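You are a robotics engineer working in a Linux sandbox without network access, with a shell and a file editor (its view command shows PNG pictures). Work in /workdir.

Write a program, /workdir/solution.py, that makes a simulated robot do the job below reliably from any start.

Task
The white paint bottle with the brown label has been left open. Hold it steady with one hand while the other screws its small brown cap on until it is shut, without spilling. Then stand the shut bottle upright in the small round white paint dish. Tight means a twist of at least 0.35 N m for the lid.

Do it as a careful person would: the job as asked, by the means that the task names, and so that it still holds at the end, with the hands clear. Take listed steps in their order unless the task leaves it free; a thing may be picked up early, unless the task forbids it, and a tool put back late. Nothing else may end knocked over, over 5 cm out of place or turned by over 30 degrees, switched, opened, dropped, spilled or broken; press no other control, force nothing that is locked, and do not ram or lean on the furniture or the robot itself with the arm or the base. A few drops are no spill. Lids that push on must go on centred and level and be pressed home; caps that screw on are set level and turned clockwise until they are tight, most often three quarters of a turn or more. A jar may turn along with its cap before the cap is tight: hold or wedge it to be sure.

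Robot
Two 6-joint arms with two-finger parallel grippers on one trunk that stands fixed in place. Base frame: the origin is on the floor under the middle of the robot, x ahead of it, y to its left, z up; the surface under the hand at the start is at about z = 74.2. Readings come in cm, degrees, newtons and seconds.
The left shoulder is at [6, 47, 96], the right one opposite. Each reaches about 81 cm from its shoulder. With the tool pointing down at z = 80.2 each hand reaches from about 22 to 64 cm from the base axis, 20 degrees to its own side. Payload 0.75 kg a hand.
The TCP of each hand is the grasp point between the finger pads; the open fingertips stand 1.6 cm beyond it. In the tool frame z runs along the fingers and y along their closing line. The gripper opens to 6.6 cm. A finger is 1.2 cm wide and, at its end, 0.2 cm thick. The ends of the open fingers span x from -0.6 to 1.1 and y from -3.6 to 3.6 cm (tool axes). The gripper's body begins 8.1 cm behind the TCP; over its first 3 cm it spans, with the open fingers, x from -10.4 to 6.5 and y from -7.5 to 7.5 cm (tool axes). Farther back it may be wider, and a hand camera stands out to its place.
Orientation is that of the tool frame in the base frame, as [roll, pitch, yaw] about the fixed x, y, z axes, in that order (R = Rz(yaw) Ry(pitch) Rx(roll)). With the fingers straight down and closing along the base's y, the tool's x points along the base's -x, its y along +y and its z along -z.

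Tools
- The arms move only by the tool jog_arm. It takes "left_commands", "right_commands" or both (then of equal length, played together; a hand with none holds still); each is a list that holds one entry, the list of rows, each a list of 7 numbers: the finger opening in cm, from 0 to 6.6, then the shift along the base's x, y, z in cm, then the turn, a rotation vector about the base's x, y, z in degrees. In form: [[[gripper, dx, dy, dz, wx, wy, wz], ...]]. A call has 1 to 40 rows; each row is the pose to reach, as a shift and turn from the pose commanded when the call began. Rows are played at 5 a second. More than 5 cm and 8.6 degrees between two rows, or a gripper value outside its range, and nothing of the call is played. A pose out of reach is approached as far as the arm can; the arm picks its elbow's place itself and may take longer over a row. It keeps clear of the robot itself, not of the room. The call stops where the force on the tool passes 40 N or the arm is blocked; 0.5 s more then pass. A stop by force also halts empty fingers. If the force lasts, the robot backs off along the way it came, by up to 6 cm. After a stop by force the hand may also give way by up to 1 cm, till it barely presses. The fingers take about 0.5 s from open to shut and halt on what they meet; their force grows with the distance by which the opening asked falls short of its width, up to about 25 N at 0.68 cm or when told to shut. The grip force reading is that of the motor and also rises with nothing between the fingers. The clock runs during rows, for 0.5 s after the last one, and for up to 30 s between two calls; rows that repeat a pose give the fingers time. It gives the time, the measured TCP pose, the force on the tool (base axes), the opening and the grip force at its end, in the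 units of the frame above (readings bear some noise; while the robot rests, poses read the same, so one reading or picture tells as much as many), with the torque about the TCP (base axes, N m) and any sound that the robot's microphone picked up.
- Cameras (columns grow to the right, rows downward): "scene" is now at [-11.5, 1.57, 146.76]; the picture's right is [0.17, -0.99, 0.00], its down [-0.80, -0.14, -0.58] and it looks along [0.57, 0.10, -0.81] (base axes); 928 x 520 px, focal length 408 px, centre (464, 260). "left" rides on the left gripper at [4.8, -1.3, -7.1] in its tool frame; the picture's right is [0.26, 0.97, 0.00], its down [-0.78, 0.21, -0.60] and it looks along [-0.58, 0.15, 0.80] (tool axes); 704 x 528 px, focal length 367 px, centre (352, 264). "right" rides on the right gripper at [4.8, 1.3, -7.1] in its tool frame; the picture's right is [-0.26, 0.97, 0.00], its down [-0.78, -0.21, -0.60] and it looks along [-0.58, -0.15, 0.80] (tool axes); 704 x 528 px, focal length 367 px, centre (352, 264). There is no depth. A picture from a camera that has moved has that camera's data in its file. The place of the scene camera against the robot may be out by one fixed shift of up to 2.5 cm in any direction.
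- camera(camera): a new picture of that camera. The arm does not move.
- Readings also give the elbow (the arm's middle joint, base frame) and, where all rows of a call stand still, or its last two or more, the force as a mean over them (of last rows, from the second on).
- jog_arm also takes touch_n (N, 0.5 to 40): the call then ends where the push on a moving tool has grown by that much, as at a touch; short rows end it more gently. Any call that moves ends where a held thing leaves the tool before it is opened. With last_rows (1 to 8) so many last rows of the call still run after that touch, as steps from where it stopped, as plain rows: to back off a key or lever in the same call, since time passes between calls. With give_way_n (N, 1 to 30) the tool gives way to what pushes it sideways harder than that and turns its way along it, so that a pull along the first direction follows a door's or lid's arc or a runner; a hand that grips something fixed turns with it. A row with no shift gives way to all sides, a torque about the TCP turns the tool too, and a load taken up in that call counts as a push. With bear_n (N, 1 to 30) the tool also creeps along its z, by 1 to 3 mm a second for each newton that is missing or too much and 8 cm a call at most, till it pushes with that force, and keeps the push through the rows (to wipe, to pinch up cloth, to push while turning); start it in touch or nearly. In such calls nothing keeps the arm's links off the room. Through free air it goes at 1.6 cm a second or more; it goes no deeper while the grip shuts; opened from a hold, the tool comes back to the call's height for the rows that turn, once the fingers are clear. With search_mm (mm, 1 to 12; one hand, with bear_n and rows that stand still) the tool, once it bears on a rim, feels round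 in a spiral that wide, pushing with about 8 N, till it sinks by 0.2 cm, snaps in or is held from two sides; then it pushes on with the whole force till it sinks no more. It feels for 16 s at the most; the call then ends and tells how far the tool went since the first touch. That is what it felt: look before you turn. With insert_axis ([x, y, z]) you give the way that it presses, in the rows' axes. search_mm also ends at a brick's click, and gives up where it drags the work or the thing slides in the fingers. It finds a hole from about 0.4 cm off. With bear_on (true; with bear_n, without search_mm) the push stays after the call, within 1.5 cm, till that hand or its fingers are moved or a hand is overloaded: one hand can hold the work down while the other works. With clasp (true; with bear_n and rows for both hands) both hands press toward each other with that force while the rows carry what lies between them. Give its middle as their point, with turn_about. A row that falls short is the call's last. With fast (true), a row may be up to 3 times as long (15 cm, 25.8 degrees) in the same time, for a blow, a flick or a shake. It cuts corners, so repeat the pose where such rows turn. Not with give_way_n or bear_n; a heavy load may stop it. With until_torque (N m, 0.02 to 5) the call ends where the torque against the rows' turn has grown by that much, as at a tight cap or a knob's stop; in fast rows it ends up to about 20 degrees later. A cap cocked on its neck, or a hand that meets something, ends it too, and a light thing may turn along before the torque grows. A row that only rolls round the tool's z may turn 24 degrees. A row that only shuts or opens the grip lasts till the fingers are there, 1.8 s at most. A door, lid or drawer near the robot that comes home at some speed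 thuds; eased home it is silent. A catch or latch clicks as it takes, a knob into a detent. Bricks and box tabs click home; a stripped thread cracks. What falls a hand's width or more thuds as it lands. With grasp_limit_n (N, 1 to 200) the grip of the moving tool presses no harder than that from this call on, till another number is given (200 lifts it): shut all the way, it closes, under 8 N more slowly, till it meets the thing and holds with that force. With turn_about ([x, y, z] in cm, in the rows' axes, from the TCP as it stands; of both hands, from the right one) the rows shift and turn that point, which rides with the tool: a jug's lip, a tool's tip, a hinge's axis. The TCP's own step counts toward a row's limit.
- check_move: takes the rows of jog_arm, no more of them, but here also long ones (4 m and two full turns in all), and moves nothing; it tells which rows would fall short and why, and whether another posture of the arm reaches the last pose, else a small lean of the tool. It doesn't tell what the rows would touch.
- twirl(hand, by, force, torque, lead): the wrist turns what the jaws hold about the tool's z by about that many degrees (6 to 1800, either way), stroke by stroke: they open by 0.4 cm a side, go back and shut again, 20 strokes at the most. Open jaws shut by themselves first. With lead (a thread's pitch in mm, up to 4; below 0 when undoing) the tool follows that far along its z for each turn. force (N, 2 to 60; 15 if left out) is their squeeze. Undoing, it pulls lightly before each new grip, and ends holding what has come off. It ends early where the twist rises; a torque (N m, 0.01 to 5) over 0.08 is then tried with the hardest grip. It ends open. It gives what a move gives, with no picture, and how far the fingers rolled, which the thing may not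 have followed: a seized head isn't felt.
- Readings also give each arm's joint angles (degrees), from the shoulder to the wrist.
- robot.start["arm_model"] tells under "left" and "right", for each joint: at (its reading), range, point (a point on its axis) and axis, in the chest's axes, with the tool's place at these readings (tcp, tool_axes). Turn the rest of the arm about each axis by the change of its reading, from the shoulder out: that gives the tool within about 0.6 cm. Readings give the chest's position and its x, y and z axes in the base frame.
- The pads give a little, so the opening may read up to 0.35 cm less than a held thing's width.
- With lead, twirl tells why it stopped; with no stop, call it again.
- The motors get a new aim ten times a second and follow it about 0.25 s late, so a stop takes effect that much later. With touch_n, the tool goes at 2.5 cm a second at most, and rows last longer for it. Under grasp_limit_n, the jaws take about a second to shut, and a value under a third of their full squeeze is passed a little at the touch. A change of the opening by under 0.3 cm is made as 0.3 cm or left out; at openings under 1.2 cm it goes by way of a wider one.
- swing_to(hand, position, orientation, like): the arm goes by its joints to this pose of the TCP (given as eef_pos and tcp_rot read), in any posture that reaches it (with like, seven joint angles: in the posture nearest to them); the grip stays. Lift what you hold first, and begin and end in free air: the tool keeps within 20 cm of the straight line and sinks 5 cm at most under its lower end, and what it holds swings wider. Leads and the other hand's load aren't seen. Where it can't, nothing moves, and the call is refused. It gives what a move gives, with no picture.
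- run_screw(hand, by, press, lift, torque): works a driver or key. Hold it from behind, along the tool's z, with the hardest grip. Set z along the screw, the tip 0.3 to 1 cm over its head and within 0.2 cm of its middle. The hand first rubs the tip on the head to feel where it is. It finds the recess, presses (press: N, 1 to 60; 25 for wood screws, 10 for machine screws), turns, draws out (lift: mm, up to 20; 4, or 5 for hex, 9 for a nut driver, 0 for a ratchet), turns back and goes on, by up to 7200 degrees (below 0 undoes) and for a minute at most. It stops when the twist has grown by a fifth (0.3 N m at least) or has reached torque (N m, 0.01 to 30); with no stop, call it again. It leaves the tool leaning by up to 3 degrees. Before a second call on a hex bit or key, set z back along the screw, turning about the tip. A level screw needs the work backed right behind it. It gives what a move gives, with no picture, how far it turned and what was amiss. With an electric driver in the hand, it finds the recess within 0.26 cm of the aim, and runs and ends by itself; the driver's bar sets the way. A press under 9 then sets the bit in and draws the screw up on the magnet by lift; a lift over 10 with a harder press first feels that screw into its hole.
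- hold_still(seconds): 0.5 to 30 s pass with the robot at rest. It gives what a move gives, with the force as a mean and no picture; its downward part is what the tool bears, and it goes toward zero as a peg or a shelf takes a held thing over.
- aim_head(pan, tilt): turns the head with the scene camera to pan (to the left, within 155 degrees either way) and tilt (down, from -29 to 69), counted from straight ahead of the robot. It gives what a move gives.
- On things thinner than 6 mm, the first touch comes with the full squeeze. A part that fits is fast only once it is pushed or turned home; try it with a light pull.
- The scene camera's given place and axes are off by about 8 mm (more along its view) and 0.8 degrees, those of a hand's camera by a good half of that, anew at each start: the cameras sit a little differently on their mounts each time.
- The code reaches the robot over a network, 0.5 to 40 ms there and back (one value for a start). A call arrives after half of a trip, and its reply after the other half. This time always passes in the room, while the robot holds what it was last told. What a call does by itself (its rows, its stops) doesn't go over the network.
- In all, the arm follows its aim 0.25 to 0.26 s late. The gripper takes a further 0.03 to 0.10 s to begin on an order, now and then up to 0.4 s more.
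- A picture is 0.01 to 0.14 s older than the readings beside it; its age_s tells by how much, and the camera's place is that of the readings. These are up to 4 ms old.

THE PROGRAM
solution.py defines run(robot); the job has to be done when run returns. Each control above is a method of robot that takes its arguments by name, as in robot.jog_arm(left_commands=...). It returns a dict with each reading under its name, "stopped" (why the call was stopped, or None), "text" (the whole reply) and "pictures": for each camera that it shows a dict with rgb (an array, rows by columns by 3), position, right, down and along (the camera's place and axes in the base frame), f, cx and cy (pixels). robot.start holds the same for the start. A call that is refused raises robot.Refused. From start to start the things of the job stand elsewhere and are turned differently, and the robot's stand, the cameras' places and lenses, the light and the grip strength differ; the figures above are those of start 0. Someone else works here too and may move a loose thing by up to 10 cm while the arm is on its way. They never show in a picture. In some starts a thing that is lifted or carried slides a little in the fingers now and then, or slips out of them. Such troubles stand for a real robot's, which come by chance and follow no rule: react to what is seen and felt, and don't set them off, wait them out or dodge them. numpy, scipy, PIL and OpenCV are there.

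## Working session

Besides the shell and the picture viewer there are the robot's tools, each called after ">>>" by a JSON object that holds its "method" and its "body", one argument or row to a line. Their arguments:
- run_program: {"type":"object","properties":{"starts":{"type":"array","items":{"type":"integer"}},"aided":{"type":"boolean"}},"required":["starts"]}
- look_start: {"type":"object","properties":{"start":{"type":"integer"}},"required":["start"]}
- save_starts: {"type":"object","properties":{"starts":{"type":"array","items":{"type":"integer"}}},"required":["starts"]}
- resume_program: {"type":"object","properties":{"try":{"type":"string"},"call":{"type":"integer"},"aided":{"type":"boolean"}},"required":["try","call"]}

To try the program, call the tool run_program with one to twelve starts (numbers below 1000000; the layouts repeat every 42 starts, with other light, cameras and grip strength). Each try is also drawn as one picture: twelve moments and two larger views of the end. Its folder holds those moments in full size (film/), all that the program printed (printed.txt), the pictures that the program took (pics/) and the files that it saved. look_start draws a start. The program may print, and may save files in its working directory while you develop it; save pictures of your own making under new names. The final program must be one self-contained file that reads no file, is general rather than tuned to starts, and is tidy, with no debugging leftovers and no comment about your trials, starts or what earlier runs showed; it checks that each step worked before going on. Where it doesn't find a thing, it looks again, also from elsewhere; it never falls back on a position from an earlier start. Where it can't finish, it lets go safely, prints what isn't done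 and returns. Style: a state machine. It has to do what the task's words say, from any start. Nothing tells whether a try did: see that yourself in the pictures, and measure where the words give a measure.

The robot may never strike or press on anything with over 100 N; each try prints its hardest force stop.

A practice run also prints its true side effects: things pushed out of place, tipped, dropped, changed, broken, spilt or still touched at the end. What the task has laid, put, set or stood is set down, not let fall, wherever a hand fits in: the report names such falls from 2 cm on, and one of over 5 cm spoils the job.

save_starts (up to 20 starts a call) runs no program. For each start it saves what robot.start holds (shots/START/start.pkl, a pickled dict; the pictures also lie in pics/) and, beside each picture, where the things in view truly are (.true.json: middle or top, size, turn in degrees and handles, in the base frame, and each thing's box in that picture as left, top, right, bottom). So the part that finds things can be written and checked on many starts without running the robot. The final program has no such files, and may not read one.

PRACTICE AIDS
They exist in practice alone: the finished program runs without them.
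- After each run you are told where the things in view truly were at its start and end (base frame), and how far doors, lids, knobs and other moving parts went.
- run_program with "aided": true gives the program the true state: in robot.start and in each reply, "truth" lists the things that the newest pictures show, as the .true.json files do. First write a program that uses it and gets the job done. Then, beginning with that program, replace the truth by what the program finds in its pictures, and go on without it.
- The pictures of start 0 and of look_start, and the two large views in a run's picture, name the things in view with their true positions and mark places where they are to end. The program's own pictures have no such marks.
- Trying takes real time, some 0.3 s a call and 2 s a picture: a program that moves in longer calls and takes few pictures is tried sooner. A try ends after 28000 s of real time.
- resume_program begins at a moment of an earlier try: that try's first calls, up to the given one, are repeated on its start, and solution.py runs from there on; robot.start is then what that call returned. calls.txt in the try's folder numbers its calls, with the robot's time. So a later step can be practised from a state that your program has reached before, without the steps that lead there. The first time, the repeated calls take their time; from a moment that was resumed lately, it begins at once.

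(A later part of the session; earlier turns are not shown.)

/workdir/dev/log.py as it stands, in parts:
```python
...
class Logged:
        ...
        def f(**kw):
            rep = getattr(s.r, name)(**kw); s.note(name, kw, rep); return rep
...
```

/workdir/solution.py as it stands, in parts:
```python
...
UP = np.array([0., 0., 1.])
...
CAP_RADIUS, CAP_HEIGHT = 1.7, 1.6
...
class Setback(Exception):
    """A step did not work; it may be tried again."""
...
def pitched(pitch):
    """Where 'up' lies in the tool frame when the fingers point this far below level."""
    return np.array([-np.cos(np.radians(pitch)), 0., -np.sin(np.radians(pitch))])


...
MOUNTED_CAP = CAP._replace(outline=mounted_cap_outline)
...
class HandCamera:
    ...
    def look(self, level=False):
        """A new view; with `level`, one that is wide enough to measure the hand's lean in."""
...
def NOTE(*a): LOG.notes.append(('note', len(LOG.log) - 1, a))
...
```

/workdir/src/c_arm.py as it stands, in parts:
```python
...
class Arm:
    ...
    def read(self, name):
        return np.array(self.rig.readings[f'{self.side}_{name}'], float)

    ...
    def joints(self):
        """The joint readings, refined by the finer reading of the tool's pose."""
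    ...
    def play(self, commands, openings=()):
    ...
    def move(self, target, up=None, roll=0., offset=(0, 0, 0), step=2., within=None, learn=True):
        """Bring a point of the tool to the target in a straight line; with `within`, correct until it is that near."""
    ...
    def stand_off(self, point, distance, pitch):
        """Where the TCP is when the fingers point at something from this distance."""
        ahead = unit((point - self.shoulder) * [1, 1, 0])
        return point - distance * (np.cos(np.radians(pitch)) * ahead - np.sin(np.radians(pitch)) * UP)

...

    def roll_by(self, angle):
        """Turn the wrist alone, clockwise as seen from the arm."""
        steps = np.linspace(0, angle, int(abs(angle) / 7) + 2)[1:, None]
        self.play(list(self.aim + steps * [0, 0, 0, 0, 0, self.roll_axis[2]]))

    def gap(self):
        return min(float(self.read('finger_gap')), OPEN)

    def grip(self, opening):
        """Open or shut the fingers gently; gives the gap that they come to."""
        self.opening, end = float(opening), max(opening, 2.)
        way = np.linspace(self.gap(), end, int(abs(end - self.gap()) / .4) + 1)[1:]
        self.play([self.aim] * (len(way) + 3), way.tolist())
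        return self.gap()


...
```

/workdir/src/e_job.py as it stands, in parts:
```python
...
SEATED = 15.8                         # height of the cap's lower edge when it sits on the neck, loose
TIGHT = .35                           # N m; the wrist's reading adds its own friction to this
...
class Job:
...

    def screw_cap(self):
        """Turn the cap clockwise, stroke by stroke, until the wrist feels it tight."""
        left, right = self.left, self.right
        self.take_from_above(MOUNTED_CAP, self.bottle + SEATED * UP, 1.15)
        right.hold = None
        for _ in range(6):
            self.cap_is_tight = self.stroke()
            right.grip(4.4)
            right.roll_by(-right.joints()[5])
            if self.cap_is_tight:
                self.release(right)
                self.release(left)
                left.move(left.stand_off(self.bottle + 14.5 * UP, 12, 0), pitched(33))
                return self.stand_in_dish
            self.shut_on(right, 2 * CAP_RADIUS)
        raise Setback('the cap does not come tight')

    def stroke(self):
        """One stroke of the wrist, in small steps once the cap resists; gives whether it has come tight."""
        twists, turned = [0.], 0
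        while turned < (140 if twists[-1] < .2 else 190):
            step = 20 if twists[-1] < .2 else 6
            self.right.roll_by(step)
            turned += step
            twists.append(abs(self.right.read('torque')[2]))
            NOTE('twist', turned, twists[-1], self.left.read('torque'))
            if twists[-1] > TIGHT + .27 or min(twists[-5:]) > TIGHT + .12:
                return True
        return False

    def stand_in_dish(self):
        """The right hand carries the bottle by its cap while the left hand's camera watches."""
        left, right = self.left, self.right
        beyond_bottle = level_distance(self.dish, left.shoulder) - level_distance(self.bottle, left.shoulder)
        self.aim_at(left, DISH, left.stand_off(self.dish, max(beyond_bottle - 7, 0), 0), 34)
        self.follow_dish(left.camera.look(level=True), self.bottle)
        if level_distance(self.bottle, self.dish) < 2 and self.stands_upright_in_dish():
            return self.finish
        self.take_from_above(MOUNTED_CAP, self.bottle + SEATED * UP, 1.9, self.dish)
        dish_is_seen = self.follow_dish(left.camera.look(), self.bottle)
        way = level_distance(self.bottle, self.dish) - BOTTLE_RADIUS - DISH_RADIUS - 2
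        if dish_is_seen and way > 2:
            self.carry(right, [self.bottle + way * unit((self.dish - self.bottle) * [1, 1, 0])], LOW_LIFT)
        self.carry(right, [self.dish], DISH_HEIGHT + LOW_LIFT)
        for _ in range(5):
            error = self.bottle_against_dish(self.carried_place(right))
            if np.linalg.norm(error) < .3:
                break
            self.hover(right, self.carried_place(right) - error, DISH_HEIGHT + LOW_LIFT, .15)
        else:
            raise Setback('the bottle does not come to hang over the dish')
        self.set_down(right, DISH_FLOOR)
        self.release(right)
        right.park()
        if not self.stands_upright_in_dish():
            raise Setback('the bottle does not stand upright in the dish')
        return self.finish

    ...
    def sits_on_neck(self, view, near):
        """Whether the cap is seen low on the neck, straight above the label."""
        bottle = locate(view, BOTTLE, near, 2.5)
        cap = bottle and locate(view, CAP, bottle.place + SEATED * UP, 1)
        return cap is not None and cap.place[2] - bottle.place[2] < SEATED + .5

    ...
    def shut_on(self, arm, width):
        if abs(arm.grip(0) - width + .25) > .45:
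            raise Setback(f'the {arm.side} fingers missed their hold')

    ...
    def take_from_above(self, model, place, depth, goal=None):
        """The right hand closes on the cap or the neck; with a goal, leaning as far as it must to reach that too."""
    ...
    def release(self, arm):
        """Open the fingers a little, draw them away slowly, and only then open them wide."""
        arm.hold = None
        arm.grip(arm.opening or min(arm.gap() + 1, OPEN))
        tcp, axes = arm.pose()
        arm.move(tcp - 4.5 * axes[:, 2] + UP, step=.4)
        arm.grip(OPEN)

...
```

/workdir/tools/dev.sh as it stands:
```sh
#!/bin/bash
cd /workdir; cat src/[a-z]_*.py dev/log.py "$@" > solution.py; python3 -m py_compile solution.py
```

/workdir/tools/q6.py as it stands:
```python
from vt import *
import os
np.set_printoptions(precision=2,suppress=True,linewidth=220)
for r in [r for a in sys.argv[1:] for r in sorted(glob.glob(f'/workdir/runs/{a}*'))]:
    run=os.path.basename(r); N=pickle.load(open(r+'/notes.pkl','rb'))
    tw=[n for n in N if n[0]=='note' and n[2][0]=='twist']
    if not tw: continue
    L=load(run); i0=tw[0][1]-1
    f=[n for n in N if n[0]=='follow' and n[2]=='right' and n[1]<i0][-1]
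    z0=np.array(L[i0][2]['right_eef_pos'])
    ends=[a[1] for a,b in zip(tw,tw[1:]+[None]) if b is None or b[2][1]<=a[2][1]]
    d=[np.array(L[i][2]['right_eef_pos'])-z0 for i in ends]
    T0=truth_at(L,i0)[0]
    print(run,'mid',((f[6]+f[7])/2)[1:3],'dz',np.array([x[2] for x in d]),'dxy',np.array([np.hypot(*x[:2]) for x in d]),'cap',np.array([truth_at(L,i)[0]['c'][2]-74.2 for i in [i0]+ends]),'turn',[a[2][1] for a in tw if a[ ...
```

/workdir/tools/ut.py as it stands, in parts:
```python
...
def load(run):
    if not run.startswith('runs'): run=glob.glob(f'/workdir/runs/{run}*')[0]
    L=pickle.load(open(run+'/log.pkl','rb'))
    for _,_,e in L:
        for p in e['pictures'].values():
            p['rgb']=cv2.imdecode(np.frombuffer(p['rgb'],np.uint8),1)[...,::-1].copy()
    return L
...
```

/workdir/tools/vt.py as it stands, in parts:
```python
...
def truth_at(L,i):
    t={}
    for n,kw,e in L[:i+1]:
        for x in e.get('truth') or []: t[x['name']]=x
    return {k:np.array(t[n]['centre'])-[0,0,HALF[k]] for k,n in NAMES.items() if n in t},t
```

```bash
cd /workdir/tools && ls ../runs | tail -30 && python3 q6.py 033 034; cat tr.py; cat q1.py
```

```text
032_start70
032_start74
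032_start75
032_start79
032_start82
032_start83
033_start0
033_start19
033_start21
033_start22
033_start34
033_start35
033_start38
033_start39
033_start56
033_start62
033_start67
033_start70
034_start106
034_start109
034_start112
034_start117
034_start121
034_start125
034_start132
034_start138
034_start142
034_start152
034_start159
034_start163
033_start0 mid [1.71 0.38] dz [0.12 0.13] dxy [0.16 0.18] cap [15.9 16.  15.7] turn [140, 126]
033_start19 mid [0.81 0.62] dz [-0.03 -0.09] dxy [0.16 0.11] cap [15.9 15.8 15.6] turn [140, 126]
033_start21 mid [0.87 0.36] dz [-0.06 -0.03 -0.1 ] dxy [0.05 0.09 0.14] cap [15.9 15.8 15.7 15.6] turn [140, 140, 46]
033_start22 mid [1.35 0.42] dz [0.04 0.04] dxy [0.05 0.21] cap [15.9 15.9 15.7] turn [140, 132]
033_start34 mid [1.13 0.31] dz [-0.05 -0.07] dxy [0.19 0.15] cap [15.9 15.8 15.6] turn [140, 132]
033_start35 mid [1.68 0.51] dz [0.12 0.12 0.11] dxy [0.14 0.05 0.11] cap [15.9 15.9 15.8 15.7] turn [140, 140, 86]
033_start38 mid [1.58 0.3 ] dz [-0.1  -0.03] dxy [0.12 0.1 ] cap [15.9 15.8 15.6] turn [140, 126]
033_start39 mid [1.28 0.33] dz [-0.05 -0.19] dxy [0.14 0.05] cap [15.9 15.8 15.7] turn [140, 126]
033_start56 mid [1.14 0.45] dz [-0.04 -0.09] dxy [0.11 0.07] cap [15.9 15.8 15.6] turn [140, 140]
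033_start62 mid [0.95 0.4 ] dz [-0.06 -0.13] dxy [0.19 0.23] cap [15.9 15.8 15.6] turn [140, 140]
033_start67 mid [1.22 0.38] dz [-0.02  0.01] dxy [0.17 0.23] cap [15.9 15.9 15.7] turn [140, 126]
033_start70 mid [1.36 0.34] dz [-0.01  0.07] dxy [0.16 0.26] cap [15.9 15.9 15.8] turn [140, 132]
034_start106 mid [1.37 0.4 ] dz [-0.01  0.05] dxy [0.18 0.33] cap [15.9 15.8 15.6] turn [140, 132]
034_start109 mid [1.28 0.25] dz [0.02 0.05] dxy [0.19 0.18] cap [15.9 15.9 15.8] turn [140, 126]
034_start112 mid [1.76 0.27] dz [-0.01  0.04] dxy [0.19 0.2 ] cap [15.9 15.9 15.7] turn [140, 146]
034_start117 mid [1.87 0.34] dz [0.13 0.42 0.75 0.87 1.09] dxy [0.14 0.04 0.14 0.28 0.27] cap [15.9 16.  16.1 16.2 16.3 16.4] turn [140, 140, 140, 152, 146]
034_start121 mid [1.48 0.42] dz [-0.03  0.01] dxy [0.11 0.08] cap [15.9 15.8 15.6] turn [140, 126]
034_start125 mid [1.67 0.2 ] dz [-0.02 -0.03] dxy [0.13 0.06] cap [15.9 15.8 15.7] turn [140, 140]
034_start132 mid [0.91 0.46] dz [-0.08 -0.16] dxy [0.06 0.14] cap [15.8 15.7 15.7] turn [140, 132]
034_start138 mid [1.57 0.46] dz [-0.05 -0.01] dxy [0.18 0.1 ] cap [15.9 15.8 15.7] turn [140, 126]
034_start142 mid [1.51 0.31] dz [0.33 0.34 0.25 0.29] dxy [0.3  0.15 0.13 0.1 ] cap [15.9 16.2 15.8 15.9 15.6] turn [140, 140, 140, 58]
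034_start152 mid [0.98 0.29] dz [-0.13 -0.26] dxy [0.19 0.22] cap [15.9 15.7 15.6] turn [140, 132]
034_start159 mid [1.3  0.37] dz [-0.02  0.01] dxy [0.18 0.08] cap [15.9 15.8 15.6] turn [140, 126]
034_start163 mid [1.26 0.49] dz [0.   0.01] dxy [0.11 0.08] cap [15.9 15.8 15.7] turn [140, 126]
from vt import *
np.set_printoptions(precision=1,suppress=True,linewidth=200)
L=load(sys.argv[1]); lo,hi=int(sys.argv[2]),int(sys.argv[3])
for i in range(lo,min(hi+1,len(L))):
    n,kw,e=L[i]; t={x['name']:x for x in e.get('truth') or []}
    s=' '.join(f"{k}{np.array(t[m]['centre'])}" for k,m in NAMES.items() if m in t)
    if 'clock' not in e: print(i,'cam',kw['camera'],s); continue
    side=[k[0] for k in kw if k.endswith('commands')] or ['']
    a='left' if side[0]=='l' else 'right'
    print(i,n[:3],*side,'t%.0f'%e['clock'],np.array(e[a+'_eef_pos']),e[a+'_finger_gap'],'F',np.array(e[a+'_force']),s,(e.get('stopped') or '')[:50])
from vt import *
np.set_printoptions(precision=1,suppress=True,linewidth=200)
run=sys.argv[1]; L=load(run); lo,hi=int(sys.argv[2]),int(sys.argv[3]); a=sys.argv[4] if len(sys.argv)>4 else 'left'
N=pickle.load(open(f'/workdir/runs/{run}/notes.pkl','rb'))
F={n[1]:n for n in N if n[0]=='follow'}
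for i in range(lo,hi+1):
    n,kw,e=L[i]
    if 'clock' not in e: continue
    f=F.get(i)
    print(i,n[:3],np.array(e[a+'_joint angles']),'tcp',np.array(e[a+'_eef_pos']),e[a+'_finger_gap'],'F',np.array(e[a+'_force']), '' if f is None else f'goal {f[4][-1]} err {f[5]-f[4][-1]} n{len(f[4])}', 'OOR' if 'out of reach' in e['text'] else '')
```

```bash
cd /workdir/tools && cat > q7.py <<'EOF'
from vt import *
np.set_printoptions(precision=2,suppress=True,linewidth=220)
run=sys.argv[1]; L=load(run); N=pickle.load(open(f'/workdir/runs/{run}/notes.pkl','rb'))
tw={n[1]:n[2] for n in N if n[0]=='note' and n[2][0]=='twist'}
i0=min(tw)-3; i1=max(tw)+3
z0=np.array(L[i0+2][2]['right_eef_pos'])
for i in range(i0,i1):
    n,kw,e=L[i]
    if 'clock' not in e: print(i,'cam'); continue
    T=truth_at(L,i)[0]
    print(i,'%.0f'%e['clock'],np.array(e['right_joint angles'])[[0,1,3,4,5,6]],np.array(e['right_eef_pos'])-z0,e['right_finger_gap'],'F',np.array(e['right_force']),'T',np.array(e['right_torque']),'cap %.1f'%(T['c'][2]-74.2), tw.get(i,['',''])[1])
EOF
python3 q7.py 034_start117 | head -50; python3 q7.py 034_start152
```

```text
101 183 [51.2 36.5 62.2  0.2 79.7  0. ] [-0.08  0.02 -0.02] 6.61 F [ 5.1  7.1 -1.9] T [-0.13  0.08  0.01] cap 15.9 
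102 cam
103 186 [51.2 36.4 62.3  0.1 79.5  0.1] [0. 0. 0.] 3.18 F [ 4.3  4.9 -0.7] T [ 0.31 -0.15  0.01] cap 15.9 
104 188 [51.2 36.4 62.3  0.2 79.5 19.6] [-0.04  0.03  0.02] 3.18 F [ 2.7  3.5 -0.2] T [ 0.12 -0.16  0.05] cap 15.9 20
105 189 [51.2 36.4 62.3  0.2 79.5 39.3] [-0.04  0.03  0.04] 3.18 F [ 2.1  4.2 -0.2] T [ 0.07 -0.18  0.05] cap 15.9 40
106 190 [51.3 36.3 62.3  0.3 79.5 59.6] [-0.05  0.07  0.07] 3.18 F [2.9 4.2 0. ] T [ 0.01 -0.07  0.06] cap 15.9 60
107 191 [51.3 36.3 62.3  0.3 79.5 79.7] [-0.07  0.09  0.09] 3.18 F [-0.4  0.5 -0.8] T [0.09 0.04 0.05] cap 16.0 80
108 192 [51.3 36.3 62.3  0.3 79.4 99.5] [-0.06  0.12  0.11] 3.18 F [11.9 15.8  2.6] T [-0.41  0.22  0.04] cap 16.0 100
109 193 [ 51.3  36.3  62.3   0.3  79.3 119.6] [-0.08  0.12  0.12] 3.18 F [ 8.1 10.7 -0.2] T [-0.15  0.03  0.02] cap 16.0 120
110 194 [ 51.3  36.3  62.3   0.3  79.4 139.5] [-0.09  0.11  0.13] 3.18 F [12.6 15.9  2.8] T [-0.32  0.3   0.03] cap 16.0 140
111 196 [ 51.3  36.2  62.3   0.1  79.6 140. ] [-0.04 -0.01  0.12] 4.41 F [ 0.2  0.3 -2.7] T [ 0.26 -0.04 -0.03] cap 15.9 
112 201 [51.3 36.2 62.3  0.2 79.6  0.6] [-0.03  0.01  0.17] 4.41 F [ 1.1  1.3 -2.9] T [ 0.13 -0.14 -0.03] cap 15.9 
113 203 [51.2 36.1 62.3  0.3 79.7  0.3] [-0.06 -0.01  0.22] 3.25 F [6.  7.5 0. ] T [-0.29  0.12  0.02] cap 15.9 
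114 204 [51.2 36.1 62.3  0.2 79.7 19.7] [-0.05 -0.02  0.24] 3.25 F [0.5 1.7 1. ] T [-0.1   0.08  0.04] cap 15.9 20
115 206 [51.2 36.1 62.3  0.2 79.7 39.4] [-0.04 -0.02  0.26] 3.25 F [3.8 4.4 0.1] T [-0.32  0.3   0.05] cap 15.9 40
116 207 [51.3 36.1 62.3  0.2 79.7 59.6] [-0.05 -0.01  0.28] 3.25 F [3.2 3.2 0.8] T [-0.33  0.16  0.04] cap 15.9 60
117 208 [51.3 36.1 62.3  0.2 79.6 79.9] [-0.04  0.02  0.3 ] 3.25 F [-3.1 -1.  -0.5] T [ 0.37 -0.19  0.03] cap 15.9 80
118 209 [51.3 36.1 62.3  0.2 79.5 99.6] [0.   0.04 0.31] 3.25 F [3.1 2.3 0.3] T [ 0.26 -0.15  0.01] cap 16.0 100
119 210 [ 51.2  36.1  62.1   0.3  79.7 119.8] [-0.02  0.08  0.41] 3.25 F [6.3 8.4 0. ] T [-0.09  0.22  0.02] cap 16.0 120
120 211 [ 51.2  36.1  62.1   0.2  79.9 139.8] [-0.03  0.02  0.42] 3.25 F [-1.  -2.4 -1.9] T [0.06 0.03 0.  ] cap 16.1 140
121 213 [ 51.2  36.   62.    0.2  79.9 139.9] [-0.02  0.03  0.46] 4.38 F [-3.6 -3.3 -2.7] T [ 0.16 -0.26  0.  ] cap 16.1 
122 218 [51.2 36.  62.   0.2 79.8  0.6] [0.01 0.06 0.49] 4.38 F [-5.  -4.8 -3.5] T [ 0.34 -0.16 -0.06] cap 16.1 
123 220 [51.2 35.9 62.2  0.4 79.5  0.2] [-0.07  0.12  0.49] 3.36 F [3.6 4.6 0.7] T [-0.14 -0.01 -0.04] cap 16.1 
124 221 [51.3 35.7 62.1  0.2 79.6 19. ] [-0.04  0.11  0.71] 3.25 F [4.5 6.8 6. ] T [-0.28  0.37  0.18] cap 16.2 20
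125 223 [51.3 35.7 62.2  0.3 79.6 39.9] [-0.03  0.1   0.72] 3.25 F [-2.3 -1.3 -0.5] T [ 0.21 -0.06  0.05] cap 16.2 40
126 224 [51.3 35.7 62.1  0.3 79.5 59.4] [0.   0.13 0.73] 3.25 F [4.8 6.5 3.4] T [-0.37  0.17  0.05] cap 16.2 60
127 225 [51.2 35.7 62.1  0.2 79.5 79.6] [0.06 0.08 0.73] 3.25 F [1.4 1.6 0. ] T [0.   0.01 0.03] cap 16.2 80
128 226 [51.2 35.7 62.2  0.2 79.4 99.9] [0.1  0.08 0.71] 3.25 F [4.  3.8 1.5] T [ 0.09 -0.08  0.01] cap 16.2 100
129 227 [ 51.2  35.6  62.2   0.   79.5 119.2] [0.11 0.03 0.76] 3.25 F [8.5 8.5 4.1] T [-0.34  0.2   0.1 ] cap 16.3 120
130 228 [ 51.1  35.6  62.2   0.1  79.5 139.6] [ 0.14 -0.01  0.75] 3.25 F [8.8 9.9 4.2] T [-0.37  0.21  0.05] cap 16.2 140
131 230 [ 51.1  35.6  62.2   0.1  79.7 140. ] [ 0.07 -0.07  0.71] 4.44 F [-0.6 -1.1 -0.5] T [ 0.08  0.02 -0.02] cap 16.2 
132 235 [51.2 35.6 62.5  0.2 79.5  0.5] [ 0.   -0.03  0.63] 4.44 F [-6.9 -9.2 -4.3] T [ 0.3  -0.33 -0.04] cap 16.1 
133 237 [51.  35.6 62.5 -0.1 79.5  0.3] [ 0.19 -0.18  0.63] 3.53 F [5.4 6.3 1.2] T [-0.39  0.15  0.05] cap 16.1 
134 238 [51.2 35.5 62.4 -0.4 79.7 18.5] [ 0.16 -0.18  0.8 ] 3.39 F [-2.8 -5.2  0.6] T [ 0.07 -0.3   0.43] cap 16.2 20
135 239 [51.1 35.5 62.4 -0.3 79.8 25. ] [ 0.13 -0.18  0.85] 3.39 F [7.2 7.4 7.6] T [-0.48  0.16  0.23] cap 16.2 26
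136 240 [51.1 35.4 62.4 -0.2 79.8 31.7] [ 0.13 -0.15  0.85] 3.39 F [ -7.  -10.7  -3.6] T [ 0.23 -0.31  0.05] cap 16.2 32
137 241 [51.2 35.4 62.5 -0.1 79.6 51.5] [ 0.06 -0.1   0.81] 3.39 F [-1.4 -2.5  0.6] T [ 0.12 -0.25  0.16] cap 16.2 52
138 242 [51.3 35.4 62.4  0.  79.8 71.9] [-0.06 -0.05  0.84] 3.39 F [ -8.7 -10.7  -2. ] T [ 0.03 -0.11  0.06] cap 16.2 72
139 243 [51.3 35.4 62.4  0.2 79.8 91.8] [-0.1   0.02  0.82] 3.39 F [-1.  -1.3  1.2] T [-0.25  0.08  0.08] cap 16.2 92
140 244 [ 51.3  35.4  62.4   0.4  79.7 111.5] [-0.15  0.08  0.83] 3.39 F [0.7 2.6 2.7] T [-0.38  0.21  0.07] cap 16.2 112
141 245 [ 51.4  35.4  62.4   0.5  79.5 131.6] [-0.17  0.16  0.82] 3.39 F [5.8 7.6 3.9] T [-0.31  0.26  0.1 ] cap 16.2 132
142 246 [ 51.4  35.4  62.3   0.5  79.5 151.4] [-0.19  0.21  0.87] 3.39 F [-11.  -12.6  -4. ] T [ 0.35 -0.31  0.04] cap 16.3 152
143 248 [ 51.2  35.4  62.3   0.3  79.5 152.2] [-0.03  0.09  0.88] 4.41 F [3.  2.7 1.2] T [-0.17  0.25  0.03] cap 16.2 
144 253 [51.3 35.5 62.5  0.2 79.4  0.3] [-0.01  0.06  0.76] 4.41 F [-3.  -3.2 -0.9] T [ 0.09 -0.12 -0.02] cap 16.2 
145 256 [51.5 35.5 62.5  0.3 79.4  0.2] [-0.17  0.21  0.79] 3.46 F [0.6 2.7 0.3] T [-0.02  0.08 -0.02] cap 16.2 
146 257 [51.5 35.4 62.4  0.3 79.1 18.7] [-0.11  0.31  0.94] 3.39 F [-1.2  0.2  1.5] T [ 0.33 -0.17  0.2 ] cap 16.2 20
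147 257 [51.5 35.3 62.4  0.2 79.1 25.3] [-0.1   0.31  0.98] 3.39 F [5.6 7.9 3.6] T [-0.2   0.25  0.14] cap 16.3 26
148 258 [51.4 35.3 62.4  0.2 79.1 45.5] [-0.06  0.27  0.97] 3.39 F [ 8.1 10.2  4.1] T [-0.2   0.3   0.04] cap 16.3 46
149 260 [51.4 35.3 62.3  0.2 79.4 65.7] [-0.05  0.17  0.98] 3.39 F [1.2 3.1 2.9] T [-0.04  0.09  0.02] cap 16.3 66
150 261 [51.2 35.3 62.1  0.2 79.6 85.5] [0.06 0.11 1.09] 3.39 F [5.8 7.2 4.7] T [-0.23  0.27 -0.01] cap 16.4 86
103 185 [59.9 39.  57.8 -1.7 84.5  0.3] [-0.01  0.01  0.  ] 6.59 F [-6.  -9.7 -2. ] T [ 0.14  0.   -0.03] cap 15.9 
104 cam
105 189 [59.9 39.  57.8 -1.7 84.5  0.4] [0. 0. 0.] 3.25 F [ -6.7 -12.6  -0.5] T [ 0.42 -0.24  0.02] cap 15.9 
106 190 [59.9 39.  57.9 -1.7 84.3 19.7] [ 0.    0.05 -0.03] 3.25 F [ 9.3 15.5  8. ] T [-0.48  0.4   0.04] cap 15.8 20
107 191 [59.9 39.  57.9 -1.7 84.2 40.1] [-0.01  0.09 -0.05] 3.25 F [-0.7 -1.   0.2] T [ 0.3  -0.13  0.08] cap 15.8 40
108 192 [60.  39.  57.9 -1.7 84.1 59.8] [-0.03  0.12 -0.07] 3.25 F [-4.3 -6.7 -1.1] T [ 0.39 -0.08  0.06] cap 15.8 60
109 194 [60.  39.  57.9 -1.7 84.1 79.7] [-0.05  0.14 -0.08] 3.25 F [-4.3 -4.5 -0.4] T [ 0.31 -0.15  0.09] cap 15.8 80
110 195 [60.  39.  57.9 -1.6 84.1 99.8] [-0.09  0.16 -0.1 ] 3.25 F [1.8 2.4 1.1] T [ 0.1  -0.03  0.05] cap 15.8 100
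111 196 [ 60.   39.   58.   -1.6  84.1 119.7] [-0.11  0.16 -0.11] 3.25 F [1.  2.  0.5] T [0.29 0.06 0.09] cap 15.7 120
112 197 [ 60.   39.   58.   -1.6  84.1 139.7] [-0.11  0.15 -0.13] 3.25 F [2.4 6.  1.7] T [0.06 0.18 0.07] cap 15.7 140
113 199 [ 60.   39.   58.   -1.6  84.3 139.7] [-0.14  0.09 -0.14] 4.45 F [ -9.8 -16.2  -5.1] T [ 0.28 -0.26  0.01] cap 15.7 
114 204 [59.9 39.  58.  -1.6 84.2  0.7] [-0.09  0.08 -0.16] 4.45 F [-1.1 -1.3 -0.7] T [ 0.22 -0.11 -0.05] cap 15.7 
115 206 [59.9 39.1 57.9 -1.7 84.4  0.5] [-0.07  0.02 -0.11] 3.23 F [-12.2 -20.   -1. ] T [ 0.45 -0.35 -0.01] cap 15.7 
116 208 [59.9 39.1 57.9 -1.7 84.3 20. ] [-0.07  0.04 -0.13] 3.23 F [1.2 3.4 0.2] T [-0.36  0.2   0.06] cap 15.7 20
117 209 [60.  39.1 57.9 -1.7 84.3 39.8] [-0.08  0.06 -0.15] 3.23 F [-0.3  1.1 -0.4] T [-0.33  0.17  0.09] cap 15.7 40
118 210 [60.  39.1 58.  -1.6 84.  60.2] [-0.06  0.1  -0.21] 3.23 F [-4.5 -6.9  1. ] T [ 0.39 -0.05  0.08] cap 15.6 60
119 211 [60.  39.1 58.  -1.6 84.1 80.1] [-0.09  0.11 -0.22] 3.23 F [ -8.3 -13.1   0. ] T [ 0.58 -0.12  0.06] cap 15.6 80
120 212 [60.  39.1 58.  -1.6 84.  99.9] [-0.09  0.13 -0.24] 3.23 F [ 5.9 10.7  2.3] T [-0.29  0.2   0.07] cap 15.6 100
121 213 [ 60.   39.1  58.1  -1.6  83.9 118.4] [-0.1   0.14 -0.25] 3.23 F [ 7.1 10.9  3.5] T [-0.32  0.22  0.52] cap 15.6 120
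122 214 [ 60.1  39.1  58.1  -1.7  84.  123.9] [-0.1   0.14 -0.25] 3.23 F [-4.6 -7.7 -0.9] T [ 0.55 -0.2   0.62] cap 15.6 126
123 215 [ 60.1  39.1  58.1  -1.7  83.9 129.6] [-0.13  0.18 -0.26] 3.23 F [ 6.4 11.   3. ] T [0.   0.13 0.66] cap 15.6 132
124 216 [ 60.1  39.1  58.2  -1.7  83.6 129.3] [-0.11  0.2  -0.33] 3.84 F [ 8.1 15.1  3.6] T [-0.31  0.28  0.  ] cap 15.6 
125 221 [59.8 39.1 57.7 -1.5 84.8 -0.1] [-0.07 -0.06 -0.08] 4.42 F [-11.7 -19.5  -5.4] T [ 0.42 -0.15 -0.01] cap 15.6 
```

```bash
cd /workdir/tools && cat > q8.py <<'EOF'
# measured cap height above bottle in sits_on_neck
from vt import *
import os
np.set_printoptions(precision=2,suppress=True,linewidth=220)
for r in [r for a in sys.argv[1:] for r in sorted(glob.glob(f'/workdir/runs/{a}*'))]:
    N=pickle.load(open(r+'/notes.pkl','rb'))
    loc=[n for n in N if n[0]=='locate']
    out=[]
    for a,b in zip(loc,loc[1:]):
        if a[2]=='bottle' and b[2]=='cap' and a[1]==b[1] and b[6]==1 and a[9] is not None:
            out.append('%d:'%a[1]+('None' if b[9] is None else '%.2f(%.2f/%d)'%(b[9][0][2]-a[9][0][2],b[9][2],b[9][3])))
    print(os.path.basename(r),*out)
EOF
python3 q8.py 033 034
```

```text
033_start0 80:15.82(0.88/70) 167:15.56(0.59/47)
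033_start19 81:15.84(0.84/67) 159:15.11(0.64/51)
033_start21 112:15.77(0.81/65) 196:14.93(0.61/49)
033_start22 75:15.80(0.95/76) 165:15.32(0.62/50)
033_start34 111:15.80(0.84/67) 195:14.92(0.62/50)
033_start35 72:15.86(0.89/71) 161:15.32(0.57/46)
033_start38 69:15.86(0.90/72) 156:15.18(0.64/51)
033_start39 95:15.83(0.85/68) 208:15.22(0.61/49)
033_start56 102:15.83(0.90/72) 191:14.83(0.62/50)
033_start62 113:15.87(0.86/69) 192:15.58(0.57/46)
033_start67 93:15.96(0.86/69) 177:14.55(0.41/33)
033_start70 131:15.78(0.84/67) 219:15.02(0.65/52)
034_start106 76:15.80(0.91/73) 161:15.62(0.65/52)
034_start109 92:15.84(0.85/68) 209:15.06(0.50/40)
034_start112 68:15.83(0.93/74) 167:14.58(0.62/50)
034_start117 75:15.79(0.86/69)
034_start121 73:15.84(0.90/72) 165:15.22(0.59/47)
034_start125 47:15.75(0.86/69) 143:15.05(0.62/50)
034_start132 79:15.81(0.91/73) 167:15.60(0.64/51)
034_start138 71:15.80(0.86/69) 156:15.34(0.66/53)
034_start142 83:15.81(0.93/74) 189:14.94(0.62/50)
034_start152 85:15.85(0.86/69) 166:15.22(0.65/52)
034_start159 86:15.76(0.93/74) 171:15.52(0.61/49)
034_start163 81:15.81(0.86/69) 207:15.50(0.60/48)
```

```bash
cd /workdir && python3 - <<'EOF'
import re
p='src/c_arm.py'; s=open(p).read()
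old=s[s.index('    def roll_by(self, angle):'):s.index('    def gap(self):')]
new='''    def roll_by(self, angle, press=0.):
        """Turn the wrist, clockwise as seen from the arm, while the shoulder aims `press` degrees below where it is."""
        commands = np.tile(self.aim, (int(abs(angle) / 7) + 1, 1))
        commands[:, 1] = self.joints()[1] - self.RESTS[:, 1].mean() + press
        commands[:, 5] += self.roll_axis[2] * np.linspace(0, angle, len(commands) + 1)[1:]
        self.play(list(commands))

'''
s=s.replace(old,new); open(p,'w').write(s)
p='src/e_job.py'; s=open(p).read()
old=s[s.index('    def screw_cap(self):'):s.index('    def stand_in_dish(self):')]
new='''    def screw_cap(self):
        """Turn the cap clockwise, stroke by stroke, until the wrist feels it tight, and see that it has gone down the neck."""
        left, right = self.left, self.right
        self.take_from_above(MOUNTED_CAP, self.bottle + SEATED * UP, 1.15)
        right.hold = None
        for _ in range(6):
            feels_tight = self.stroke()
            right.roll_by(0)
            right.grip(4.4)
            right.roll_by(-right.joints()[5])
            if feels_tight:
                break
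            self.shut_on(right, 2 * CAP_RADIUS)
        else:
            raise Setback('the cap does not come tight')
        self.release(right)
        self.release(left)
        left.move(left.stand_off(self.bottle + 14.5 * UP, 12, 0), pitched(33))
        self.cap_is_tight = self.sits_on_neck(left.camera.look(), self.bottle)
        if not self.cap_is_tight:
            raise Setback('the cap has jammed high on the neck')
        return self.stand_in_dish

    def stroke(self):
        """One stroke of the wrist under a light push, in small steps once the cap resists; gives whether it has come tight."""
        twists, turned = [0.], 0
        while turned < (140 if twists[-1] < .2 else 190):
            step = 20 if twists[-1] < .2 else 6
            self.right.roll_by(step, press=1.4)
            turned += step
            twists.append(abs(self.right.read('torque')[2]))
            NOTE('twist', turned, twists[-1], self.left.read('torque'))
            if twists[-1] > TIGHT + .27 or min(twists[-5:]) > TIGHT + .12:
                return True
        return False

'''
s=s.replace(old,new); open(p,'w').write(s)
EOF
tools/dev.sh && grep -n "roll_by" solution.py
```

```text
592:    def roll_by(self, angle, press=0.):
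892:            right.roll_by(0)
894:            right.roll_by(-right.joints()[5])
913:            self.right.roll_by(step, press=1.4)
```

>>> {"method": "run_program", "body": {
  "starts": [117,142,83,200,201,202,203,204,205,206,207,208],
  "aided": true
}}

```text
start 117: the program ran to its end; ended at 384 s after 204 calls; force stops 0; side effects: none; picture: runs/035_start117/film.png
truly, at the start (base frame, cm): sepia wash bottle middle [52.3, 8.5, 82.6], turned -8.0 degrees; paint dish middle [27.7, -8.2, 75.4], turned -68.0 degrees; flatbed scanner scan button middle [47.5, -19.2, 83.5], slid to -0.0 (shut 0.0, open 0.2); lid middle [61.5, 16.3, 75.0], turned -45.0 degrees
truly, at the end (base frame, cm): sepia wash bottle middle [28.0, -8.0, 83.0], turned -33.0 degrees; paint dish middle [27.7, -8.2, 75.4], turned -68.0 degrees; lid middle [28.0, -8.0, 90.9], turned 12.0 degrees; flatbed scanner scan button middle [47.5, -19.2, 83.5], slid to -0.0 (shut 0.0, open 0.2)
truly, parts that move: flatbed scanner scan button slides from 0 (shut) to 2 (open) mm: -0 at the start, -0 to -0 on the way, -0 at the end; scanner lid turns from 0 (shut) to 80 (open) degrees: -0 at the start, -0 to -0 on the way, -0 at the end
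screw_cap: the cap has jammed high on the neck

start 142: the program ran to its end; ended at 1014 s after 511 calls; force stops 0; side effects: none; picture: runs/035_start142/film.png
truly, at the start (base frame, cm): sepia wash bottle middle [64.2, 13.7, 82.6], turned -178.0 degrees; paint dish middle [33.5, -5.1, 75.4], turned -79.0 degrees; flatbed scanner scan button middle [40.4, -26.3, 83.5], slid to -0.0 (shut 0.0, open 0.2); lid middle [54.4, 9.2, 75.0], turned -45.0 degrees; scanner lid middle [67.8, -28.2, 85.0], turned to -0.0 degrees (shut 0.0, open 80.0)
truly, at the end (base frame, cm): sepia wash bottle middle [41.6, -7.2, 82.6], turned 100.0 degrees; paint dish middle [33.5, -5.1, 75.4], turned -79.0 degrees; flatbed scanner scan button middle [40.4, -26.3, 83.5], slid to -0.0 (shut 0.0, open 0.2); lid middle [41.6, -7.2, 90.5], turned -44.0 degrees; scanner lid middle [67.8, -28.2, 85.0], turned to -0.0 degrees (shut 0.0, open 80.0)
truly, parts that move: flatbed scanner scan button slides from 0 (shut) to 2 (open) mm: -0 at the start, -0 to -0 on the way, -0 at the end; scanner lid turns from 0 (shut) to 80 (open) degrees: -0 at the start, -0 to -0 on the way, -0 at the end; printer paper drawer slides from 0 (shut) to 306 (open) mm: 0 at the start, 0 to 0 on the way, 0 at the end
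screw_cap: the cap has jammed high on the neck
screw_cap: the cap has jammed high on the neck
screw_cap: the cap has jammed high on the neck
screw_cap: the cap has jammed high on the neck
screw_cap: the cap has jammed high on the neck
screw_cap: the cap has jammed high on the neck
screw_cap: the cap has jammed high on the neck
screw_cap: the cap has jammed high on the neck
Not done: the cap is not screwed tight.
Not done: the bottle does not stand in the dish.

start 83: the program ran to its end; ended at 351 s after 197 calls; force stops 0; side effects: none; picture: runs/035_start83/film.png
truly, at the start (base frame, cm): sepia wash bottle middle [42.7, -8.5, 82.6], turned 80.0 degrees; paint dish middle [35.6, -24.6, 75.4], turned -173.0 degrees; flatbed scanner scan button middle [44.0, -29.8, 83.5], slid to -0.0 (shut 0.0, open 0.2); lid middle [58.0, 5.7, 75.0], turned -45.0 degrees
truly, at the end (base frame, cm): sepia wash bottle middle [35.7, -24.6, 83.0], turned 69.0 degrees; paint dish middle [35.6, -24.6, 75.4], turned -173.0 degrees; lid middle [35.7, -24.6, 91.0], turned 23.0 degrees; flatbed scanner scan button middle [44.0, -29.8, 83.5], slid to -0.0 (shut 0.0, open 0.2)
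truly, parts that move: flatbed scanner scan button slides from 0 (shut) to 2 (open) mm: -0 at the start, -0 to -0 on the way, -0 at the end; scanner lid turns from 0 (shut) to 80 (open) degrees: -0 at the start, -0 to -0 on the way, -0 at the end
screw_cap: the cap has jammed high on the neck

start 200: the program ran to its end; ended at 906 s after 469 calls; force stops 0; side effects: none; picture: runs/035_start200/film.png
truly, at the start (base frame, cm): sepia wash bottle middle [40.3, 0.1, 82.6], turned 146.0 degrees; paint dish middle [26.7, -7.8, 75.4], turned 119.0 degrees; flatbed scanner scan button middle [40.4, -26.3, 83.5], slid to -0.0 (shut 0.0, open 0.2); lid middle [54.4, 9.2, 75.0], turned -45.0 degrees; scanner lid middle [67.8, -28.2, 85.0], turned to -0.0 degrees (shut 0.0, open 80.0)
truly, at the end (base frame, cm): sepia wash bottle middle [26.6, -7.6, 83.0], turned 106.0 degrees; paint dish middle [26.7, -7.8, 75.4], turned 119.0 degrees; flatbed scanner scan button middle [40.4, -26.3, 83.5], slid to -0.0 (shut 0.0, open 0.2); lid middle [26.6, -7.6, 90.9], turned -7.0 degrees
truly, parts that move: flatbed scanner scan button slides from 0 (shut) to 2 (open) mm: -0 at the start, -0 to -0 on the way, -0 at the end; scanner lid turns from 0 (shut) to 80 (open) degrees: -0 at the start, -0 to -0 on the way, -0 at the end
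screw_cap: the cap has jammed high on the neck
screw_cap: the cap has jammed high on the neck
screw_cap: the cap has jammed high on the neck
screw_cap: the cap has jammed high on the neck
screw_cap: the cap has jammed high on the neck
screw_cap: the cap has jammed high on the neck

start 201: the program ran to its end; ended at 915 s after 457 calls; force stops 0; side effects: none; picture: runs/035_start201/film.png
truly, at the start (base frame, cm): sepia wash bottle middle [52.3, 8.5, 82.6], turned -8.0 degrees; paint dish middle [27.7, -8.2, 75.4], turned -68.0 degrees; flatbed scanner scan button middle [47.5, -19.2, 83.5], slid to -0.0 (shut 0.0, open 0.2)
truly, at the end (base frame, cm): sepia wash bottle middle [39.1, -5.6, 82.6], turned -34.0 degrees; paint dish middle [27.7, -8.2, 75.4], turned -68.0 degrees; lid middle [39.1, -5.6, 90.5], turned 8.0 degrees; flatbed scanner scan button middle [47.5, -19.2, 83.5], slid to -0.0 (shut 0.0, open 0.2)
truly, parts that move: flatbed scanner scan button slides from 0 (shut) to 2 (open) mm: -0 at the start, -0 to -0 on the way, -0 at the end; scanner lid turns from 0 (shut) to 80 (open) degrees: -0 at the start, -0 to -0 on the way, -0 at the end
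screw_cap: the cap has jammed high on the neck
screw_cap: the cap has jammed high on the neck
screw_cap: the cap has jammed high on the neck
hold_bottle: the left camera does not see the bottle where it was
screw_cap: the cap has jammed high on the neck
screw_cap: the cap has jammed high on the neck
screw_cap: the cap has jammed high on the neck
screw_cap: the cap has jammed high on the neck
Not done: the cap is not screwed tight.
Not done: the bottle does not stand in the dish.

start 202: the program ran to its end; ended at 324 s after 185 calls; force stops 0; side effects: none; picture: runs/035_start202/film.png
truly, at the start (base frame, cm): sepia wash bottle middle [45.8, 12.4, 82.6], turned 147.0 degrees; paint dish middle [39.2, 1.3, 75.4], turned 149.0 degrees; flatbed scanner scan button middle [44.0, -22.8, 83.5], slid to -0.0 (shut 0.0, open 0.2)
truly, at the end (base frame, cm): sepia wash bottle middle [38.9, 1.2, 83.0], turned 122.0 degrees; paint dish middle [39.2, 1.3, 75.4], turned 149.0 degrees; flatbed scanner scan button middle [44.0, -22.8, 83.5], slid to -0.0 (shut 0.0, open 0.2); lid middle [38.9, 1.2, 91.0], turned 21.0 degrees
truly, parts that move: flatbed scanner scan button slides from 0 (shut) to 2 (open) mm: -0 at the start, -0 to -0 on the way, -0 at the end; scanner lid turns from 0 (shut) to 80 (open) degrees: -0 at the start, -0 to -0 on the way, -0 at the end

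start 203: the program ran to its end; ended at 324 s after 186 calls; force stops 0; side effects: none; picture: runs/035_start203/film.png
truly, at the start (base frame, cm): sepia wash bottle middle [44.3, -19.4, 82.6], turned -72.0 degrees; paint dish middle [30.5, -14.6, 75.4], turned -2.0 degrees; flatbed scanner scan button middle [47.5, -26.3, 83.5], slid to -0.0 (shut 0.0, open 0.2); lid middle [61.5, 9.2, 75.0], turned -45.0 degrees
truly, at the end (base frame, cm): sepia wash bottle middle [31.0, -14.4, 83.0], turned -54.0 degrees; paint dish middle [30.5, -14.6, 75.4], turned -2.0 degrees; lid middle [31.0, -14.4, 91.0], turned 17.0 degrees; flatbed scanner scan button middle [47.5, -26.3, 83.5], slid to -0.0 (shut 0.0, open 0.2)
truly, parts that move: flatbed scanner scan button slides from 0 (shut) to 2 (open) mm: -0 at the start, -0 to -0 on the way, -0 at the end; scanner lid turns from 0 (shut) to 80 (open) degrees: -0 at the start, -0 to -0 on the way, -0 at the end

start 204: the program ran to its end; ended at 308 s after 170 calls; force stops 0; side effects: none; picture: runs/035_start204/film.png
truly, at the start (base frame, cm): sepia wash bottle middle [64.7, 9.8, 82.6], turned 88.0 degrees; paint dish middle [40.4, -2.8, 75.4], turned 124.0 degrees; flatbed scanner scan button middle [44.0, -29.8, 83.5], slid to -0.0 (shut 0.0, open 0.2); lid middle [58.0, 5.7, 75.0], turned -45.0 degrees
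truly, at the end (base frame, cm): sepia wash bottle middle [40.3, -3.0, 83.0], turned 54.0 degrees; paint dish middle [40.4, -2.8, 75.4], turned 124.0 degrees; flatbed scanner scan button middle [44.0, -29.8, 83.5], slid to -0.0 (shut 0.0, open 0.2); lid middle [40.3, -3.0, 91.0], turned 24.0 degrees
truly, parts that move: flatbed scanner scan button slides from 0 (shut) to 2 (open) mm: -0 at the start, -0 to -0 on the way, -0 at the end; printer paper drawer slides from 0 (shut) to 306 (open) mm: 0 at the start, 0 to 0 on the way, 0 at the end; scanner lid turns from 0 (shut) to 80 (open) degrees: -0 at the start, -0 to -0 on the way, -0 at the end

start 205: the program ran to its end; ended at 362 s after 202 calls; force stops 0; side effects: none; picture: runs/035_start205/film.png
truly, at the start (base frame, cm): sepia wash bottle middle [45.7, 0.8, 82.6], turned -85.0 degrees; paint dish middle [28.3, -10.0, 75.4], turned 142.0 degrees; flatbed scanner scan button middle [47.5, -19.2, 83.5], slid to -0.0 (shut 0.0, open 0.2); lid middle [61.5, 16.3, 75.0], turned -45.0 degrees
truly, at the end (base frame, cm): sepia wash bottle middle [28.5, -10.1, 83.0], turned -88.0 degrees; paint dish middle [28.3, -10.0, 75.4], turned 142.0 degrees; lid middle [28.5, -10.1, 91.0], turned 11.0 degrees; flatbed scanner scan button middle [47.5, -19.2, 83.5], slid to -0.0 (shut 0.0, open 0.2)
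truly, parts that move: flatbed scanner scan button slides from 0 (shut) to 2 (open) mm: -0 at the start, -0 to -0 on the way, -0 at the end; scanner lid turns from 0 (shut) to 80 (open) degrees: -0 at the start, -0 to -0 on the way, -0 at the end
stand_in_dish: the right fingers have lost their hold

start 206: the program ran to its end; ended at 515 s after 269 calls; force stops 0; side effects: none; picture: runs/035_start206/film.png
truly, at the start (base frame, cm): sepia wash bottle middle [50.4, -0.4, 82.6], turned 37.0 degrees; paint dish middle [33.7, -19.6, 75.4], turned 102.0 degrees; flatbed scanner scan button middle [40.4, -26.3, 83.5], slid to -0.0 (shut 0.0, open 0.2); lid middle [54.4, 9.2, 75.0], turned -45.0 degrees; scanner lid middle [67.8, -28.2, 85.0], turned to -0.0 degrees (shut 0.0, open 80.0)
truly, at the end (base frame, cm): sepia wash bottle middle [33.6, -19.7, 83.0], turned 5.0 degrees; paint dish middle [33.7, -19.6, 75.4], turned 102.0 degrees; lid middle [33.6, -19.7, 90.9], turned 6.0 degrees; flatbed scanner scan button middle [40.4, -26.3, 83.5], slid to -0.0 (shut 0.0, open 0.2)
truly, parts that move: flatbed scanner scan button slides from 0 (shut) to 2 (open) mm: -0 at the start, -0 to -0 on the way, -0 at the end; scanner lid turns from 0 (shut) to 80 (open) degrees: -0 at the start, -0 to -0 on the way, -0 at the end
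screw_cap: the cap has jammed high on the neck
screw_cap: the cap has jammed high on the neck

start 207: the program ran to its end; ended at 293 s after 166 calls; force stops 0; side effects: none; picture: runs/035_start207/film.png
truly, at the start (base frame, cm): sepia wash bottle middle [54.4, -3.2, 82.6], turned 36.0 degrees; paint dish middle [26.4, -12.6, 75.4], turned 25.0 degrees; flatbed scanner scan button middle [40.5, -26.3, 83.5], slid to -0.0 (shut 0.0, open 0.2); scanner lid middle [67.8, -28.2, 85.0], turned to -0.0 degrees (shut 0.0, open 80.0); lid middle [54.4, 9.2, 75.0], turned -45.0 degrees
truly, at the end (base frame, cm): sepia wash bottle middle [26.5, -12.4, 83.0], turned 32.0 degrees; paint dish middle [26.4, -12.6, 75.4], turned 25.0 degrees; lid middle [26.5, -12.4, 91.0], turned 41.0 degrees; flatbed scanner scan button middle [40.5, -26.3, 83.5], slid to -0.0 (shut 0.0, open 0.2)
truly, parts that move: flatbed scanner scan button slides from 0 (shut) to 2 (open) mm: -0 at the start, -0 to -0 on the way, -0 at the end; scanner lid turns from 0 (shut) to 80 (open) degrees: -0 at the start, -0 to -0 on the way, -0 at the end

start 208: the program ran to its end; ended at 318 s after 180 calls; force stops 0; side effects: none; picture: runs/035_start208/film.png
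truly, at the start (base frame, cm): sepia wash bottle middle [49.6, -6.9, 82.6], turned -92.0 degrees; paint dish middle [38.3, -13.4, 75.4], turned 141.0 degrees; flatbed scanner scan button middle [44.0, -22.8, 83.5], slid to -0.0 (shut 0.0, open 0.2); scanner lid middle [71.3, -24.7, 85.0], turned to -0.0 degrees (shut 0.0, open 80.0); lid middle [58.0, 12.7, 75.0], turned -45.0 degrees
truly, at the end (base frame, cm): sepia wash bottle middle [38.4, -13.1, 83.0], turned -124.0 degrees; paint dish middle [38.3, -13.4, 75.4], turned 141.0 degrees; lid middle [38.4, -13.1, 91.0], turned 5.0 degrees; flatbed scanner scan button middle [44.0, -22.8, 83.5], slid to -0.0 (shut 0.0, open 0.2)
truly, parts that move: flatbed scanner scan button slides from 0 (shut) to 2 (open) mm: -0 at the start, -0 to -0 on the way, -0 at the end; scanner lid turns from 0 (shut) to 80 (open) degrees: -0 at the start, -0 to -0 on the way, -0 at the end
```

```bash
cd /workdir/tools && python3 q8.py 035; python3 q6.py 035 | cut -c1-200; cat l1.py
```

```text
035_start117 69:15.74(0.90/72) 123:None 171:15.23(0.41/33) 201:15.21(0.60/48)
035_start142 82:15.83(0.90/72) 137:None 186:None 251:None 306:None 352:None 405:None 452:None 502:None
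035_start200 67:15.80(0.91/73) 119:None 175:None 224:None 280:None 330:None 385:None 433:15.09(0.42/34) 466:15.49(0.61/49)
035_start201 74:15.78(0.93/74) 134:None 183:None 231:None 300:None 349:None 400:None 448:None
035_start202 86:15.91(0.86/69) 144:15.23(0.42/34) 182:15.51(0.64/51)
035_start203 95:15.87(0.88/70) 150:15.28(0.44/35) 183:15.27(0.62/50)
035_start204 85:15.97(0.84/67) 134:15.24(0.44/35) 167:15.32(0.65/52)
035_start205 76:15.86(0.93/74) 136:15.22(0.41/33) 199:15.54(0.59/47)
035_start206 74:15.72(0.72/58) 127:None 181:None 229:15.09(0.41/33) 266:15.43(0.61/49)
035_start207 75:15.74(0.89/71) 127:15.23(0.41/33) 163:15.35(0.59/47)
035_start208 89:15.87(0.80/64) 146:15.25(0.44/35) 177:15.11(0.64/51)
035_start83 56:15.85(0.89/71) 109:None 157:15.23(0.45/36) 194:15.02(0.61/49)
035_start117 mid [1.53 0.45] dz [-0.19 -0.4  -0.22] dxy [0.18 0.09 0.54] cap [15.9 15.7 15.6 15.6] turn [140, 132, 26]
035_start142 mid [1.7  0.28] dz [-0.23 -0.41 -0.8  -0.86 -0.53 -0.69 -0.64 -0.75 -0.74] dxy [0.14 0.21 0.74 0.68 1.19 1.35 2.03 2.39 2.49] cap [15.9 15.7 15.6 15.6 15.6 15.5 15.6 15.6 15.5 15.5] turn 
035_start200 mid [1.04 0.24] dz [-0.16 -0.65 -0.67 -0.39 -0.33 -0.62 -1.12 -0.47] dxy [0.27 0.28 0.55 0.93 1.54 1.77 1.74 2.06] cap [15.9 15.7 15.6 15.6 15.6 15.6 15.6 15.6 15.6] turn [140, 126, 20, 2
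035_start201 mid [1.44 0.29] dz [-0.15 -0.68 -0.56 -0.6  -0.59 -0.56 -0.54 -0.79] dxy [0.25 0.23 0.1  0.06 0.06 0.06 0.17 0.23] cap [15.9 15.7 15.6 15.6 15.6 15.6 15.6 15.6 15.6] turn [140, 144, 20, 2
035_start202 mid [1.38 0.42] dz [-0.17 -0.36] dxy [0.3  0.19] cap [15.9 15.7 15.6] turn [140, 126]
035_start203 mid [1.38 0.35] dz [-0.18 -0.45] dxy [0.17 0.24] cap [15.9 15.7 15.6] turn [140, 146]
035_start204 mid [0.81 0.35] dz [-0.16 -0.3 ] dxy [0.29 0.15] cap [15.9 15.7 15.6] turn [140, 126]
035_start205 mid [1.44 0.63] dz [-0.13 -0.51] dxy [0.28 0.15] cap [15.9 15.7 15.6] turn [140, 146]
035_start206 mid [1.45 0.23] dz [-0.16 -0.55 -0.33 -0.24] dxy [0.19 0.12 0.63 0.53] cap [15.9 15.7 15.6 15.6 15.6] turn [140, 126, 26, 20]
035_start207 mid [0.87 0.54] dz [-0.17 -0.49] dxy [0.25 0.25] cap [15.9 15.7 15.6] turn [140, 126]
035_start208 mid [1.33 0.46] dz [-0.18 -0.48] dxy [0.19 0.38] cap [15.9 15.7 15.6] turn [140, 150]
035_start83 mid [1.17 0.27] dz [-0.16 -0.59 -0.46] dxy [0.24 0.28 0.14] cap [15.9 15.7 15.6 15.6] turn [140, 126, 20]
# redo logged locates: l1.py run:index:model ...
from vt import *
np.set_printoptions(precision=2,suppress=True,linewidth=200)
CACHE={}
def get(run):
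    if run not in CACHE: CACHE[run]=load(run),pickle.load(open(glob.glob(f'/workdir/runs/{run}')[0]+'/notes.pkl','rb'))
    return CACHE[run]
def logged(run,idx,name):
    L,N=get(run)
    n=[n for n in N if n[0]=='locate' and n[1]==idx and n[2]==name][0]
    p=list(L[idx][2]['pictures'].values())[0]
    v=View(p,n[3],n[4]); v.rgb=p['rgb']; v.clear=np.unpackbits(n[11]).reshape(v.gray.shape).astype(np.float32)
    return v,n
MODELS={m.name:m for m in globals().values() if isinstance(m,Model)}
if __name__=='__main__':
    ims=[]
    for a in sys.argv[1:]:
        run,idx,name,*alt=a.split(':'); v,n=logged(run,int(idx),name); m=MODELS[alt[0] if alt else name]
        fit=locate(v,m,n[5],n[6],*n[7],**n[8])
        print(a,None if fit is None else (fit.place,fit.share,fit.count),'near',n[5],'cands',likely_places(v,m,n[5],n[6],.8))
        if fit is None: fit=fit_outline(v,m.outline,n[5],np.eye(3),1,.01); print('   direct',fit.place,fit.share,fit.count)
        im=canvas(v,1); im[v.clear<.5]=im[v.clear<.5]*.6+[0,0,60]; draw(im,v,m.outline,fit,1); ims.append(im)
    mont(ims,3 if len(ims)!=4 else 2,'/workdir/view/a.png',.9,labels=sys.argv[1:])
```

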